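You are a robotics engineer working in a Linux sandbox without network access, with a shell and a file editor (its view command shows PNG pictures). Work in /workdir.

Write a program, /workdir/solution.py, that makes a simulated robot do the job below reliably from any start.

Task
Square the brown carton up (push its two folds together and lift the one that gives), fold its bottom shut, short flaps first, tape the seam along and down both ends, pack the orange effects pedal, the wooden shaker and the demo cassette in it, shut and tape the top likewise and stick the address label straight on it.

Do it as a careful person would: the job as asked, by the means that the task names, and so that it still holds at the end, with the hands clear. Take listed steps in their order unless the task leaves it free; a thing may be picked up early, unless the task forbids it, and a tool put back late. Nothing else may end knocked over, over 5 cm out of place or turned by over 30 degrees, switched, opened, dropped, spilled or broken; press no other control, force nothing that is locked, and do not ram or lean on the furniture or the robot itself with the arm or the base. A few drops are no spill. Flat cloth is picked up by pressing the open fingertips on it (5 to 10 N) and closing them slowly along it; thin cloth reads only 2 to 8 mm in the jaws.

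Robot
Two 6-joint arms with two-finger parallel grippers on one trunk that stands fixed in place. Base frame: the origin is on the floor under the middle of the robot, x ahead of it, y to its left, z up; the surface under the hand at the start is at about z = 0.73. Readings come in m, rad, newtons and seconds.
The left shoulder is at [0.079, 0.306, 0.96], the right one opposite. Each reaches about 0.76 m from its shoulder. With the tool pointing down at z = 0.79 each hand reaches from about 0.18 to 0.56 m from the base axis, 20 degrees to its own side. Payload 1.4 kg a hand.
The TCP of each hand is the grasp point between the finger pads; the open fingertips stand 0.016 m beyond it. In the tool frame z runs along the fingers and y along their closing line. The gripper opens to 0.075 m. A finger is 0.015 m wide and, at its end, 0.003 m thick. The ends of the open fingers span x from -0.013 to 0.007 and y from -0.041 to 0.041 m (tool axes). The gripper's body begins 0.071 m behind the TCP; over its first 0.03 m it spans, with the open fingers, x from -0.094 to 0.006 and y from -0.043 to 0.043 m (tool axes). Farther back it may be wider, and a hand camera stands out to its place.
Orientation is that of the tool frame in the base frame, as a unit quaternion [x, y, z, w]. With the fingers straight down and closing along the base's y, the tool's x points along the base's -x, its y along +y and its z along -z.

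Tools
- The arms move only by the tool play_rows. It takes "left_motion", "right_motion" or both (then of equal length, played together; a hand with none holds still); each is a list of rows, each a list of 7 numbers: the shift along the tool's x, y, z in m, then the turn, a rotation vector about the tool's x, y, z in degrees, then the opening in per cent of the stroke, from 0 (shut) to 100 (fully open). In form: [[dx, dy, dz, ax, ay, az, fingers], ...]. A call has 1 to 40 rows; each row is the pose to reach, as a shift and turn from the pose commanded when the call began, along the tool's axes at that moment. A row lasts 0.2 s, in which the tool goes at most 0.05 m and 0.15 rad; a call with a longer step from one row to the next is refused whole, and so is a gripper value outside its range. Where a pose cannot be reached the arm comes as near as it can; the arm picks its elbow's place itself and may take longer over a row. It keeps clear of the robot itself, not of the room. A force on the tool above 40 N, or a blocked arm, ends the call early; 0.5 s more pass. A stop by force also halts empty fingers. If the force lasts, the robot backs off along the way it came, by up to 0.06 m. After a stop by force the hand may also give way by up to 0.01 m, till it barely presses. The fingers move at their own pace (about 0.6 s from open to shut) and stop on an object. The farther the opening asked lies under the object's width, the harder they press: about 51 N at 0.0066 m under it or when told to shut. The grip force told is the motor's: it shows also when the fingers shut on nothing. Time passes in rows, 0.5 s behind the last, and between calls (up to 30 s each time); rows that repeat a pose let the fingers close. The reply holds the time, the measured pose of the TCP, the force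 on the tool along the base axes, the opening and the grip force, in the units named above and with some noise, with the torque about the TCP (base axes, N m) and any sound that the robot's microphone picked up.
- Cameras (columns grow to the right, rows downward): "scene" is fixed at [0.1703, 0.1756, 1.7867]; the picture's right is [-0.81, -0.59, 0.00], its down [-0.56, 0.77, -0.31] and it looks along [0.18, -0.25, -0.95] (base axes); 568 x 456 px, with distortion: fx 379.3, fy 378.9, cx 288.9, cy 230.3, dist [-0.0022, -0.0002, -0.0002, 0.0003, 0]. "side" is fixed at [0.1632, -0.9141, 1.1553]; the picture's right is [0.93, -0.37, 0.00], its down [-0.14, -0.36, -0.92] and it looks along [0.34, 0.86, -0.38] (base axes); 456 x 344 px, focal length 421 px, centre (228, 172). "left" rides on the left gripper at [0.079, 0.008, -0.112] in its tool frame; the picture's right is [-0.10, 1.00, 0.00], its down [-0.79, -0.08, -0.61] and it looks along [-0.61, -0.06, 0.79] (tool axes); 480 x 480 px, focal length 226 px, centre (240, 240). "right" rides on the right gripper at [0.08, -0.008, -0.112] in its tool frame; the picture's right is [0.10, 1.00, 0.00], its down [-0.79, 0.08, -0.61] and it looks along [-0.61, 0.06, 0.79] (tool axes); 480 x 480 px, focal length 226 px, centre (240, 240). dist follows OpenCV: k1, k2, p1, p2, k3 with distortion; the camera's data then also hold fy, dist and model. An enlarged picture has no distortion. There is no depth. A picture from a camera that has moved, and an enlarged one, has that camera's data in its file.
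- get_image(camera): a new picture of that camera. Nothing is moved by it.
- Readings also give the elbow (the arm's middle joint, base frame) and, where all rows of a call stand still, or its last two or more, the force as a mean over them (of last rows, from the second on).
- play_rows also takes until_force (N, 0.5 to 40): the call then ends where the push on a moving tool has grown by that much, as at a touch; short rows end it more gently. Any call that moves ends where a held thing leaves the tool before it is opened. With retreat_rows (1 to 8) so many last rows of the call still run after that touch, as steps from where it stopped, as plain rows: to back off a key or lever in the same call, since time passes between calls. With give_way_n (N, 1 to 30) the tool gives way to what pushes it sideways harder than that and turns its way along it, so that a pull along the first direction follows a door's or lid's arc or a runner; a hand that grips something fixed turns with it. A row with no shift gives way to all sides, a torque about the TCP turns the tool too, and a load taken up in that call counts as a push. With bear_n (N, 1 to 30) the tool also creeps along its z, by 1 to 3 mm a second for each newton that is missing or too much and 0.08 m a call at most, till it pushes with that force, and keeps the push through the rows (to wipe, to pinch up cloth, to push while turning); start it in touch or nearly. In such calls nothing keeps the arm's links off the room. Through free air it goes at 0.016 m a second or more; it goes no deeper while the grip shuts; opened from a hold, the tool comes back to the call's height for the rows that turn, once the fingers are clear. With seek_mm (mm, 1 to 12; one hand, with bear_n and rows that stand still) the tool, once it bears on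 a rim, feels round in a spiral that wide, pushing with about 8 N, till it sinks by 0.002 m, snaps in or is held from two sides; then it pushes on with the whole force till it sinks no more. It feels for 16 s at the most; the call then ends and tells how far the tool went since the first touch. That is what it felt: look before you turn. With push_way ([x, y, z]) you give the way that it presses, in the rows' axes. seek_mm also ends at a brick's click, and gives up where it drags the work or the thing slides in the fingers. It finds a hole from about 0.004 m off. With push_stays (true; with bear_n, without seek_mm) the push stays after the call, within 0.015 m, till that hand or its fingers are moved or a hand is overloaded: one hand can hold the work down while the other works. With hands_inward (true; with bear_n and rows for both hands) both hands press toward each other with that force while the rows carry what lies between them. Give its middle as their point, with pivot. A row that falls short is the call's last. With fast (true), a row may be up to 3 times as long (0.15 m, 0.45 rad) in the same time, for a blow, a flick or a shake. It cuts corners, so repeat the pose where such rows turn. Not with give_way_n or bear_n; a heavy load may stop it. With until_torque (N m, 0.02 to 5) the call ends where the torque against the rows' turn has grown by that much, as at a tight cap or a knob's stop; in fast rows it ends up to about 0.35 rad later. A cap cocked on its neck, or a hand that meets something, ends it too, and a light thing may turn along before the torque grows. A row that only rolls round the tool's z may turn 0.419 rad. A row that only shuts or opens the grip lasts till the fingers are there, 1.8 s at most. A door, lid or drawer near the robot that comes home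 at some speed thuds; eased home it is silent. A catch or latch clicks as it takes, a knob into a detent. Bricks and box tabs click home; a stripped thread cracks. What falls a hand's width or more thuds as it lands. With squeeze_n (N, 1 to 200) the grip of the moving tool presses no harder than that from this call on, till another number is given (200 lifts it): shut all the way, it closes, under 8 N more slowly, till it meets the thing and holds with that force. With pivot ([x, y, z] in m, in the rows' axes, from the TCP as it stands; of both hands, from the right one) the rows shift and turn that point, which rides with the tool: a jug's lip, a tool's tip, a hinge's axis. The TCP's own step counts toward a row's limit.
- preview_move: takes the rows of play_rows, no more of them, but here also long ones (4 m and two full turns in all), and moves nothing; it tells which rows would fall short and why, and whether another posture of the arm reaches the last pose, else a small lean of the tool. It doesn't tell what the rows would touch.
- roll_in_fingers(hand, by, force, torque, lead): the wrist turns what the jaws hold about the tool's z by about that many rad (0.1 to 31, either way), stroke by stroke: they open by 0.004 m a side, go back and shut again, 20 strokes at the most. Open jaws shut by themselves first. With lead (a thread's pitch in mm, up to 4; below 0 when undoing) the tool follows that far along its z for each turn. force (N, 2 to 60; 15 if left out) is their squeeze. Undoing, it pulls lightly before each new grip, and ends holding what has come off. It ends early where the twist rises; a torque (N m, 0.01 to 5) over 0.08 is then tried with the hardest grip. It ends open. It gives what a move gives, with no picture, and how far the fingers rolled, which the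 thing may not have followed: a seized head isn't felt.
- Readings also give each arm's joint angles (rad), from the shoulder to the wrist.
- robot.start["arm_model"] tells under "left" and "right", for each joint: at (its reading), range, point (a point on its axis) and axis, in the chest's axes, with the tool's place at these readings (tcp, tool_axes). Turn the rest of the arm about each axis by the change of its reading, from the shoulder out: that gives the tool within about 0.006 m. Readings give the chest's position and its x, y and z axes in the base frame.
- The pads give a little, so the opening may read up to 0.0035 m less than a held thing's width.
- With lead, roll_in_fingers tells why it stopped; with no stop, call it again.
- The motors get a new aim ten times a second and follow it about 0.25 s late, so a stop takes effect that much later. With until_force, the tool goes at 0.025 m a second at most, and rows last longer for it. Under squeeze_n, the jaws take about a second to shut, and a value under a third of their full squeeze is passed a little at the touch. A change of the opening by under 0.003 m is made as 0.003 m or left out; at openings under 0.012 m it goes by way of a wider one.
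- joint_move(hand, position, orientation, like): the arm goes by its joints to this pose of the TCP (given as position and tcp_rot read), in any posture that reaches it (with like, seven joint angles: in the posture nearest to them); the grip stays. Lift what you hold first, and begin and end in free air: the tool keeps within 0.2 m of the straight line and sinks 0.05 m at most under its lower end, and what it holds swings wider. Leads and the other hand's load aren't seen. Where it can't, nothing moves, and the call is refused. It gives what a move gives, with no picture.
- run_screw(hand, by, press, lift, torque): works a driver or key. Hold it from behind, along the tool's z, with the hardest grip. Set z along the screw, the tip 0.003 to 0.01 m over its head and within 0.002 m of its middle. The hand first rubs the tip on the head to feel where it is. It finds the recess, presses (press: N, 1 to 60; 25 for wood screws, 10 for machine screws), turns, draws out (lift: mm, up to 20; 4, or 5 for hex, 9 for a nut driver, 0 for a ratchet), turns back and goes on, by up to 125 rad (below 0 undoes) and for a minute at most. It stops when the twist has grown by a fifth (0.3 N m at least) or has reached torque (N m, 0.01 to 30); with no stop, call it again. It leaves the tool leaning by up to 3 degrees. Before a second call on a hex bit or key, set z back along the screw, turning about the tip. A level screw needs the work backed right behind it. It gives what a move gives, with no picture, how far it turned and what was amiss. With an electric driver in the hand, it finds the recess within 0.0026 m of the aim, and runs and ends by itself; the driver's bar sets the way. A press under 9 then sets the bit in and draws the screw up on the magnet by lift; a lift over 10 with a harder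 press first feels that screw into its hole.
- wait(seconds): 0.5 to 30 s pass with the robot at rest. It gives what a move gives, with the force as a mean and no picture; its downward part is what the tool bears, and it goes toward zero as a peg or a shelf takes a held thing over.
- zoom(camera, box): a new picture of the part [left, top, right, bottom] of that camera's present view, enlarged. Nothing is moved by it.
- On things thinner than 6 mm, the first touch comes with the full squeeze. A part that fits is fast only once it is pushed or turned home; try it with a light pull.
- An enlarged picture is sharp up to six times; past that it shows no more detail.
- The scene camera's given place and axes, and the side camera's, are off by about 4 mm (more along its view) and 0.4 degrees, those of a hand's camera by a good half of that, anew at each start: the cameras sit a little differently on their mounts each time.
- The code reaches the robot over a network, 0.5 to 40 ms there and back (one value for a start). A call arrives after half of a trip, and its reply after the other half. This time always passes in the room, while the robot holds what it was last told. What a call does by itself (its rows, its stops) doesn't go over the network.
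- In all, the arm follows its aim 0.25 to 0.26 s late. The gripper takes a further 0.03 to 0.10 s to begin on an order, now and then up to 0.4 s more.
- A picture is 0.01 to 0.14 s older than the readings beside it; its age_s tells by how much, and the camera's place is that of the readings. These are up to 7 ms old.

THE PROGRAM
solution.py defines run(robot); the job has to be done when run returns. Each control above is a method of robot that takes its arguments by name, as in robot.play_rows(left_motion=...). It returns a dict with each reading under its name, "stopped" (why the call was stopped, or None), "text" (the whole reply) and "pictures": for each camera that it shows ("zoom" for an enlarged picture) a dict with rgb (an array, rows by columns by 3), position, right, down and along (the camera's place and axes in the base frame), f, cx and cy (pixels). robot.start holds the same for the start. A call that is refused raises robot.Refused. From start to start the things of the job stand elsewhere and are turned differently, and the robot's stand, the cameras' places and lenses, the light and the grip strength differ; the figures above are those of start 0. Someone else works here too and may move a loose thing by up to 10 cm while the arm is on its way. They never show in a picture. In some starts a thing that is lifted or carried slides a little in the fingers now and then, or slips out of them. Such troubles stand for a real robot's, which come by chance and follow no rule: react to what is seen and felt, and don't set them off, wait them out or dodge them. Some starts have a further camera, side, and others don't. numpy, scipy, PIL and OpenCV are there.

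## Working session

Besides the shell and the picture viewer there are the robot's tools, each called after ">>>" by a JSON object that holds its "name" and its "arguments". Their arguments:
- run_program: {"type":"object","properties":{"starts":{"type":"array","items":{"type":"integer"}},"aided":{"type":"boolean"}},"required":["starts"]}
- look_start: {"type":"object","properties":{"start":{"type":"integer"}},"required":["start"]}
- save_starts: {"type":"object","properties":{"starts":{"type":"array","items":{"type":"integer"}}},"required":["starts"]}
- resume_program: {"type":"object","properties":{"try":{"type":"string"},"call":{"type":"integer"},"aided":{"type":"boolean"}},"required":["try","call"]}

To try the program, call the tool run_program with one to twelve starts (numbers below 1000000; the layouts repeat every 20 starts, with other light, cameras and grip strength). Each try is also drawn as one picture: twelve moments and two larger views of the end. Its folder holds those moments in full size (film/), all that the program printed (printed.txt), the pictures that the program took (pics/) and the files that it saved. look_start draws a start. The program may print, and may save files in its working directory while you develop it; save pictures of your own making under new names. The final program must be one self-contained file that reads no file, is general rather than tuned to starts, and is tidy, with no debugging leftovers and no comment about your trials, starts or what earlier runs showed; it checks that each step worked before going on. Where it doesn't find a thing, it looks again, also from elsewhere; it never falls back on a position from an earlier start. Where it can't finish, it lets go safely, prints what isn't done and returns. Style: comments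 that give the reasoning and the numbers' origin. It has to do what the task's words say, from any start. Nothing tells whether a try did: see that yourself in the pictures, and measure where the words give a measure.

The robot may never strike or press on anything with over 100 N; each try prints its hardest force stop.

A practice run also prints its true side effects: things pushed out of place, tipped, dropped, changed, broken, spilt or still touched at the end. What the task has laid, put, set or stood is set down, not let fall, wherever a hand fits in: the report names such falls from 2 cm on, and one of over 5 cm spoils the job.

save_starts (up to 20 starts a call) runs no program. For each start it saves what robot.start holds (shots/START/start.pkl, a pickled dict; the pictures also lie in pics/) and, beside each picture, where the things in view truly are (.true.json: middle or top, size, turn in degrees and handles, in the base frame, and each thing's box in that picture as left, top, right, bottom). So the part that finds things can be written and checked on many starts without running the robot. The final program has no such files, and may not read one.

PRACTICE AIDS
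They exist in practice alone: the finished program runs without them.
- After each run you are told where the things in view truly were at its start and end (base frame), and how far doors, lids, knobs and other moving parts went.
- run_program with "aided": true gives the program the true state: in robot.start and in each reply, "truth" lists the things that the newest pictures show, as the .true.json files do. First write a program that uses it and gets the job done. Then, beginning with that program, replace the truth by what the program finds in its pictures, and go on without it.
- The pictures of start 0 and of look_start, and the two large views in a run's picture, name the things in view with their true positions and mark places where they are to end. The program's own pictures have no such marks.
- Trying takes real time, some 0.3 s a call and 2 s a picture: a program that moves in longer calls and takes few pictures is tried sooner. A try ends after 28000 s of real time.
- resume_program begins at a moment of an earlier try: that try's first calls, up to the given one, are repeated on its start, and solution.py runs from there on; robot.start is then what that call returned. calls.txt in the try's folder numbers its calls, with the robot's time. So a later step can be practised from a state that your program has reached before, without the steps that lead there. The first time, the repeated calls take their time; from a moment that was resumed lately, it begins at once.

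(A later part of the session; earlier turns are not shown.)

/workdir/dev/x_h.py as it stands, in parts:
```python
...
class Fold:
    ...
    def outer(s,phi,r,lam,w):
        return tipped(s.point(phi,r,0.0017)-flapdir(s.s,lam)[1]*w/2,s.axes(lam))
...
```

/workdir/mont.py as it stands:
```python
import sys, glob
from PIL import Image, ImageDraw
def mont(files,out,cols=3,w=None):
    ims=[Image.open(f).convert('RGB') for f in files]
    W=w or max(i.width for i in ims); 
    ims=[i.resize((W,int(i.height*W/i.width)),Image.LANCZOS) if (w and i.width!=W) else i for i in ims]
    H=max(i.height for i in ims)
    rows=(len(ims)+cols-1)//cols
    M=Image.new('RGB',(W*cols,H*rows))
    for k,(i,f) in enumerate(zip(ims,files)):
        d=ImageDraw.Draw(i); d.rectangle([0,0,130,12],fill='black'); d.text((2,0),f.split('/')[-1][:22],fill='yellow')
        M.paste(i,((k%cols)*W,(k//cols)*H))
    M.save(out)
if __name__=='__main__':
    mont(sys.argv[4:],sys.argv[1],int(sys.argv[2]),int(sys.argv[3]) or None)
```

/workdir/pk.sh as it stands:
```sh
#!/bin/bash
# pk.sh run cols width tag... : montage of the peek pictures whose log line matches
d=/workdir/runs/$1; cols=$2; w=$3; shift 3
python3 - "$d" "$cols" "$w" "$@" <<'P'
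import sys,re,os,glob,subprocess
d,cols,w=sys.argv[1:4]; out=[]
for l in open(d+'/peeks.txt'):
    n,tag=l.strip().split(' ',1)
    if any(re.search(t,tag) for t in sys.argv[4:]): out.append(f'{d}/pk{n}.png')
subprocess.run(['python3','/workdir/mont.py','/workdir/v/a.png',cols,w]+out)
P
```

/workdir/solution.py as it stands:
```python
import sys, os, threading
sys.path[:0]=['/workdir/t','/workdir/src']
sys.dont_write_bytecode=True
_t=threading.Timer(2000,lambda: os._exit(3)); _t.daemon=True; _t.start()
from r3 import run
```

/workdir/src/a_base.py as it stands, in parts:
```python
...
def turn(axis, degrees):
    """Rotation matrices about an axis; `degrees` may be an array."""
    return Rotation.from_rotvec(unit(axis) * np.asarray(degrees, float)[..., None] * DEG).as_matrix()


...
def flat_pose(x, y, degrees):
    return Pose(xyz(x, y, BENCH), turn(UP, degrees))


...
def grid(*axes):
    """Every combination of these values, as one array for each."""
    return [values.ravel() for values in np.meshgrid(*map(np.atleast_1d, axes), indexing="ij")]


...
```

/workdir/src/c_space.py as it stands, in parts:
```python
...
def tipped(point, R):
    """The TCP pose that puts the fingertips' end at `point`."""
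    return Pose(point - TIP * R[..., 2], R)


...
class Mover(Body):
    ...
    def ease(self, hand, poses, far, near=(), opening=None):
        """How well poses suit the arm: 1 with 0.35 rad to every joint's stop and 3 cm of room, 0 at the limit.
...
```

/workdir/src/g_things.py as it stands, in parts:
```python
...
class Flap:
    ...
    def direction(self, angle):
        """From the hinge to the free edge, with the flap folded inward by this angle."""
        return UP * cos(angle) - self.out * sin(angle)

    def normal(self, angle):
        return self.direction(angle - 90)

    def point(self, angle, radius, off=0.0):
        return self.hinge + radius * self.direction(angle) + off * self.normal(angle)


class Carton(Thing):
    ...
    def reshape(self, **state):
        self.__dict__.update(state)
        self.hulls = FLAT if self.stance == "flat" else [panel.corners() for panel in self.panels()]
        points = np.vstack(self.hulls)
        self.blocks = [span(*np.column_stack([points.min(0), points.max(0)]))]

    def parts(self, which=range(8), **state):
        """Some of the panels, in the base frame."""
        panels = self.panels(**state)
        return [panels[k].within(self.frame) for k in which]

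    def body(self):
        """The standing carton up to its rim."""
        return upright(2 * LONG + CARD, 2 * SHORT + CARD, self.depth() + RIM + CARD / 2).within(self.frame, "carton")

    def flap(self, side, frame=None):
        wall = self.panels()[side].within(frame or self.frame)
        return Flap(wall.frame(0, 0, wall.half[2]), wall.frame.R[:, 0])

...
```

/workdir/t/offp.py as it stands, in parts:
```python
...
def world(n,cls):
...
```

```bash
cd /workdir; grep " push " runs/071_start5/log.txt | tail -28 | sed 's/array//g; s/[()]//g; s/  */ /g' | cut -c1-120; ./pk.sh 071_start5 3 560 long; cat runs/071_start5/marks.txt
```

```text
[170 t=268] push 0 [[ 13., 4., -11.], [ 6.8, 2.2, -12.5], [-0., -2., -6.], [-0.1, -3.2, -7.3]]
[171 t=269] push 7 [[ 12., 9., -10.], [ 8.8, 2.2, -14. ], [ 0., 2., -2.], [-0.1, -1.9, -8.1]]
[172 t=270] push 7 [[ 9., 9., -9.], [ 10.2, 3.6, -14. ], [ 0., 2., -2.], [-0.1, -1.6, -8.5]]
[173 t=271] push 7 [[ 8., 3., -9.], [ 11.4, 4.2, -14. ], [ 0., 2., -1.], [-0.1, -1.2, -8.9]]
[174 t=272] push 15 [[ -5., 17., -10.], [ 10.7, 5.1, -14. ], [ 1., -2., 2.], [ 0.1, -0.3, -8.5]]
[175 t=273] push 15 [[ -3., 10., -10.], [ 10.1, 6.8, -14. ], [ 0., -1., 2.], [ 0.1, -0.5, -8. ]]
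[176 t=274] push 15 [[-3., 6., -9.], [ 9.7, 7.8, -14. ], [ 1., -2., 2.], [ 0.2, -0.8, -7.5]]
[177 t=275] push 25 [[ -3., 8., -10.], [ 9.2, 6.6, -14. ], [-4., -7., 7.], [-0.4, -0.7, -5.5]]
[178 t=276] push 25 [[-2., 6., -9.], [ 8.8, 7.6, -14. ], [-3., -5., 6.], [-0.8, -1.6, -3.7]]
[179 t=277] push 25 [[-1., 3., -8.], [ 8.6, 8. , -14. ], [-1., -3., 7.], [-1. , -2.1, -1.8]]
[181 t=279] push 35 [[-1., 7., 3.], [ 8.3, 6.5, -14. ], [0., 3., 2.], [-1. , -1.2, -1.5]]
[182 t=280] push 35 [[ 4., -0., 10.], [ 9. , 6.5, -11.2], [3., 3., 2.], [-0.6, -0.7, -1. ]]
[183 t=281] push 35 [[ 3., -1., 7.], [ 9.5, 6.3, -9.2], [2., 1., 1.], [-0.3, -0.6, -0.8]]
[184 t=282] push 45 [[2., 7., 1.], [ 9.8, 5.8, -9.8], [-0., -8., -5.], [-0.4, -1.8, -2.4]]
[185 t=283] push 45 [[3., 5., 1.], [10.3, 6.6, -9.4], [-1., -4., -4.], [-0.5, -2.5, -3.5]]
[186 t=284] push 45 [[3., 4., 1.], [10.7, 7.3, -9.1], [ 1., -1., -3.], [-0.4, -2.7, -4.3]]
[187 t=285] push 55 [[2., 7., 0.], [ 11.1, 6.7, -10.1], [ 1., -6., -6.], [-0.2, -2.8, -6.6]]
[188 t=286] push 55 [[3., 5., 2.], [11.6, 7.5, -9.6], [ 1., 2., -1.], [ 0.1, -2.5, -6.9]]
[189 t=287] push 55 [[2., 2., 1.], [11.9, 7.9, -9.2], [1., 4., 1.], [ 0.2, -1.9, -6.6]]
[191 t=289] push 67 [[-1., 6., -2.], [ 11.8, 6.8, -11.1], [-3., -3., 6.], [-0.2, -0.9, -5.2]]
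[192 t=290] push 67 [[-0., 4., 1.], [ 11.7, 7.4, -10.6], [-2., -2., 5.], [-0.5, -1.3, -3.6]]
[193 t=290] push 67 [[0., 3., 2.], [ 11.8, 7.9, -10.1], [-1., -2., 5.], [-0.7, -1.7, -2.2]]
[194 t=292] push 80 [[-3., 9., 2.], [ 11.2, 6.9, -11. ], [ 2., -3., -5.], [-0.4, -1.6, -3.9]]
[195 t=293] push 80 [[-2., 5., 3.], [ 10.9, 7.7, -10. ], [ 1., -1., -2.], [-0.2, -1.7, -4.6]]
[196 t=294] push 80 [[-2., 1., 1.], [10.5, 7.8, -9.7], [1., 2., 1.], [-0.1, -1.3, -4.3]]
[197 t=295] push 91 [[-3., 1., -2.], [ 10.1, 6. , -11.6], [-1., 1., -7.], [-0.3, -0.3, -6.4]]
[198 t=296] push 91 [[-1., 1., 3.], [ 10. , 6.1, -10.8], [-3., 2., -4.], [-0.8, -0.1, -7.5]]
[199 t=297] push 91 [[-0., 0., 3.], [ 9.9, 6.2, -9.8], [-4., 1., -3.], [-1.5, 0.1, -8.2]]
square 105 151.20_1.6671_1.0641
stand 116 186.80_1.6659_1.0213
short 163 244.80_1.6659_1.0235
long 209 315.00_1.7313_0.8484
bring 249 388.60_1.7334_0.8432
```

View /workdir/v/a.png

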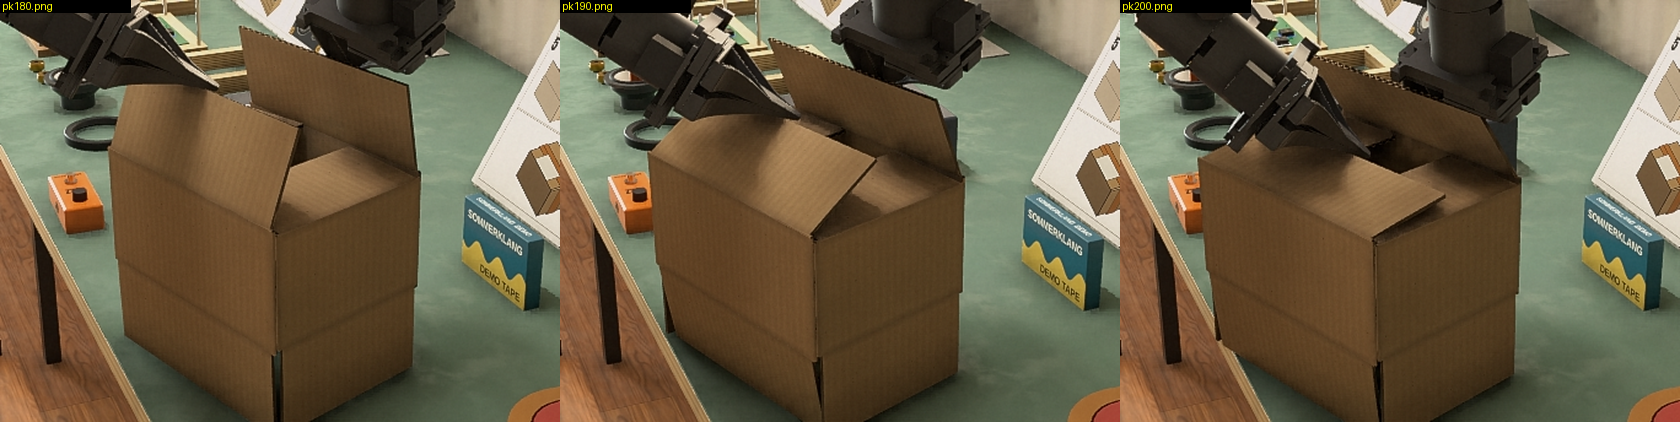

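```bash
cd /workdir; cat > t/p6.py <<'E'
from offp import *
from n_turn import *
b=world(9,Turner); c=b.carton
def plough(flap,camera,forward,along):
    upright = turn(flap.out, forward) @ aim(-UP, np.multiply.outer(camera, flap.along))
    shift=np.multiply.outer(along, flap.along); out=[]
    for angle,lean in ((0,55),(25,55),(40,52),(55,45)):
        edge=flap.point(angle,FLAP,CARD/2)
        out.append((angle,tipped(edge-0.024*flap.direction(lean)+0.007*flap.normal(lean)+shift,turn(flap.along,-lean)@upright)))
    for angle,lean in ((72,25),(90,0)):
        out.append((angle,tipped(flap.point(angle,0.05,0.003)+shift,turn(flap.along,-lean)@upright)))
    return out
S=grid((-1,1),np.arange(-60,61,10),(-0.07,-0.035,0,0.035,0.07))
for top,sealed in ((0.179,False),(0.105,True)):
  for pl in ((0.36,-0.26,-78),(0.38,-0.22,-70),(0.42,-0.2,-64),(0.44,-0.12,-58),(0.44,-0.18,-72),(0.40,-0.14,-76)):
    c.frame=flat_pose(*pl); c.reshape(stance='standing',sealed=sealed,flaps=np.array([90,90,0,0.]),shear=90); row=[]
    for side,h in ((3,'right'),(3,'left'),(2,'left'),(2,'right')):
      for other in (0,50):
        near=[c.body()]+c.parts([9-side],flaps=(90,90,other,other))
        E=np.array([np.minimum(1,b.ease(h,P,[BENCH_TOP],near,0.0)) for a,P in plough(c.flap(side),*S)]); e=E.min(0); k=e.argmax()
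        row.append('%5.2f(%2d %3d %3d s%d)'%(e[k],S[0][k],S[1][k],1000*S[2][k],E[:,k].argmin()))
    print(top,pl,*row,flush=True)
E
cd t; time timeout 550 python3 p6.py
```

```text
0.179 (0.36, -0.26, -78)  0.66(-1 -30  35 s3)  0.37(-1  10  35 s3)  0.57( 1 -60  70 s3)  0.33( 1 -60  70 s3)  0.57(-1  60 -70 s3)  0.32(-1  60 -70 s3) -1.04( 1  50  70 s3) -0.99( 1  50  70 s1)
0.179 (0.38, -0.22, -70)  0.66(-1 -30  35 s3)  0.37(-1  10  35 s3)  0.57( 1 -60  70 s3)  0.33( 1 -60  70 s3)  0.57(-1  60 -70 s3)  0.32(-1  60 -70 s3) -1.12( 1  50  70 s3) -1.03( 1  50  70 s1)
0.179 (0.42, -0.2, -64)  0.66(-1 -30  35 s3)  0.37(-1  10  70 s3)  0.57( 1 -60  70 s3)  0.33( 1 -60  70 s3)  0.57(-1  60 -70 s3)  0.32(-1  60 -70 s3) -1.14( 1  50  70 s1) -1.14( 1  50  70 s1)
0.179 (0.44, -0.12, -58)  0.66(-1 -30 -35 s3)  0.37(-1  10  70 s3)  0.57( 1 -60  70 s3)  0.33( 1 -60  70 s3)  0.57(-1  60 -70 s3)  0.32(-1  60 -70 s3) -1.68( 1  60  35 s5) -1.68( 1  60  35 s5)
0.179 (0.44, -0.18, -72)  0.66(-1 -30 -35 s3)  0.37(-1  10   0 s3)  0.57( 1 -60  70 s3)  0.33( 1 -60  70 s3)  0.57(-1  60 -70 s3)  0.32(-1  60 -70 s3) -1.68(-1 -60 -70 s5) -1.68(-1 -60 -70 s5)
0.179 (0.4, -0.14, -76)  0.66( 1  30 -70 s5)  0.37(-1  10 -70 s3)  0.57( 1 -60  70 s3)  0.33( 1 -60  70 s3)  0.57(-1  60 -70 s3)  0.32(-1  60 -70 s3) -1.13(-1 -50 -70 s1) -1.13(-1 -50 -70 s1)
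0.105 (0.36, -0.26, -78)  0.88(-1 -30  70 s5)  0.37(-1  10  35 s3)  0.57( 1 -60  70 s3)  0.33( 1 -60  70 s3)  0.57(-1  60 -70 s3)  0.32(-1  60 -70 s3) -0.57( 1  40  35 s3) -0.41( 1  40  70 s4)
0.105 (0.38, -0.22, -70)  0.88(-1 -30  70 s5)  0.37(-1  10  35 s3)  0.57( 1 -60  70 s3)  0.33( 1 -60  70 s3)  0.57(-1  60 -70 s3)  0.32(-1  60 -70 s3) -0.68( 1  40  35 s1) -0.55( 1  40  70 s1)
0.105 (0.42, -0.2, -64)  0.88(-1 -30  70 s5)  0.37(-1  10  70 s3)  0.57( 1 -60  70 s3)  0.33( 1 -60  70 s3)  0.57(-1  60 -70 s3)  0.32(-1  60 -70 s3) -0.88( 1  50   0 s1) -0.77( 1  40  70 s1)
0.105 (0.44, -0.12, -58)  0.79(-1 -30  70 s5)  0.37(-1  10  70 s3)  0.57( 1 -60  70 s3)  0.36( 1 -10  70 s3)  0.57(-1  60 -70 s3)  0.32(-1  60 -70 s3) -1.14( 1  50  70 s1) -1.14( 1  50  70 s1)
0.105 (0.44, -0.18, -72)  0.66(-1 -30  35 s3)  0.37(-1  10   0 s3)  0.57( 1 -60  70 s3)  0.33( 1 -60  70 s3)  0.57(-1  60 -70 s3)  0.32(-1  60 -70 s3) -1.15( 1  50  70 s1) -1.15( 1  50  70 s1)
0.105 (0.4, -0.14, -76)  0.88( 1  30 -70 s5)  0.37(-1  10 -70 s3)  0.57( 1 -60  70 s3)  0.36( 1 -10  70 s3)  0.57(-1  60 -70 s3)  0.32(-1  60 -70 s3) -0.86(-1 -50   0 s1) -0.76(-1 -40 -70 s1)
real	0m5.322s
user	0m5.376s
sys	0m0.085s
```

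```bash
cd /workdir; wc -l src/*.py t/*.py; cat go.sh lg.sh pk.sh
```

```text
   211 src/a_base.py
   146 src/b_body.py
   254 src/c_space.py
   107 src/d_sight.py
    14 src/e_sizes.py
   164 src/f_look.py
   244 src/g_things.py
   136 src/h_survey.py
   243 src/j_handle.py
   176 src/k_open.py
   134 src/l_fold.py
   185 src/m_tape.py
    88 src/n_turn.py
    16 t/a1.py
    16 t/a2.py
    14 t/a3.py
    85 t/dbg.py
     8 t/e1.py
    24 t/e2.py
    27 t/off.py
    15 t/offp.py
    12 t/p1.py
    24 t/p2.py
     5 t/p3.py
    18 t/p4.py
    19 t/p5.py
    22 t/p6.py
     5 t/r1.py
    23 t/r2.py
    17 t/r3.py
     2 t/r4.py
    11 t/s1.py
    30 t/s2.py
    12 t/s3.py
    15 t/s4.py
     8 t/v1.py
     5 t/v2.py
  2535 total
#!/bin/bash
# go.sh module [seconds] : make solution.py a stub that runs t/<module>.run, with a watchdog
cat > /workdir/solution.py <<EOT
import sys, os, threading
sys.path[:0]=['/workdir/t','/workdir/src']
sys.dont_write_bytecode=True
_t=threading.Timer(${2:-1500},lambda: os._exit(3)); _t.daemon=True; _t.start()
from $1 import run
EOT
#!/bin/bash
# lg.sh [pattern to drop]: logs of the newest run (all its starts)
n=$(ls -d /workdir/runs/*/ | sort | tail -1 | xargs basename | cut -c1-3)
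for d in /workdir/runs/${n}_*; do echo "== $d"; grep -v "${1:- push \| roll \|^places\|^resume}" $d/log.txt | cut -c1-${2:-170}; done
#!/bin/bash
# pk.sh run cols width tag... : montage of the peek pictures whose log line matches
d=/workdir/runs/$1; cols=$2; w=$3; shift 3
python3 - "$d" "$cols" "$w" "$@" <<'P'
import sys,re,os,glob,subprocess
d,cols,w=sys.argv[1:4]; out=[]
for l in open(d+'/peeks.txt'):
    n,tag=l.strip().split(' ',1)
    if any(re.search(t,tag) for t in sys.argv[4:]): out.append(f'{d}/pk{n}.png')
subprocess.run(['python3','/workdir/mont.py','/workdir/v/a.png',cols,w]+out)
P
```

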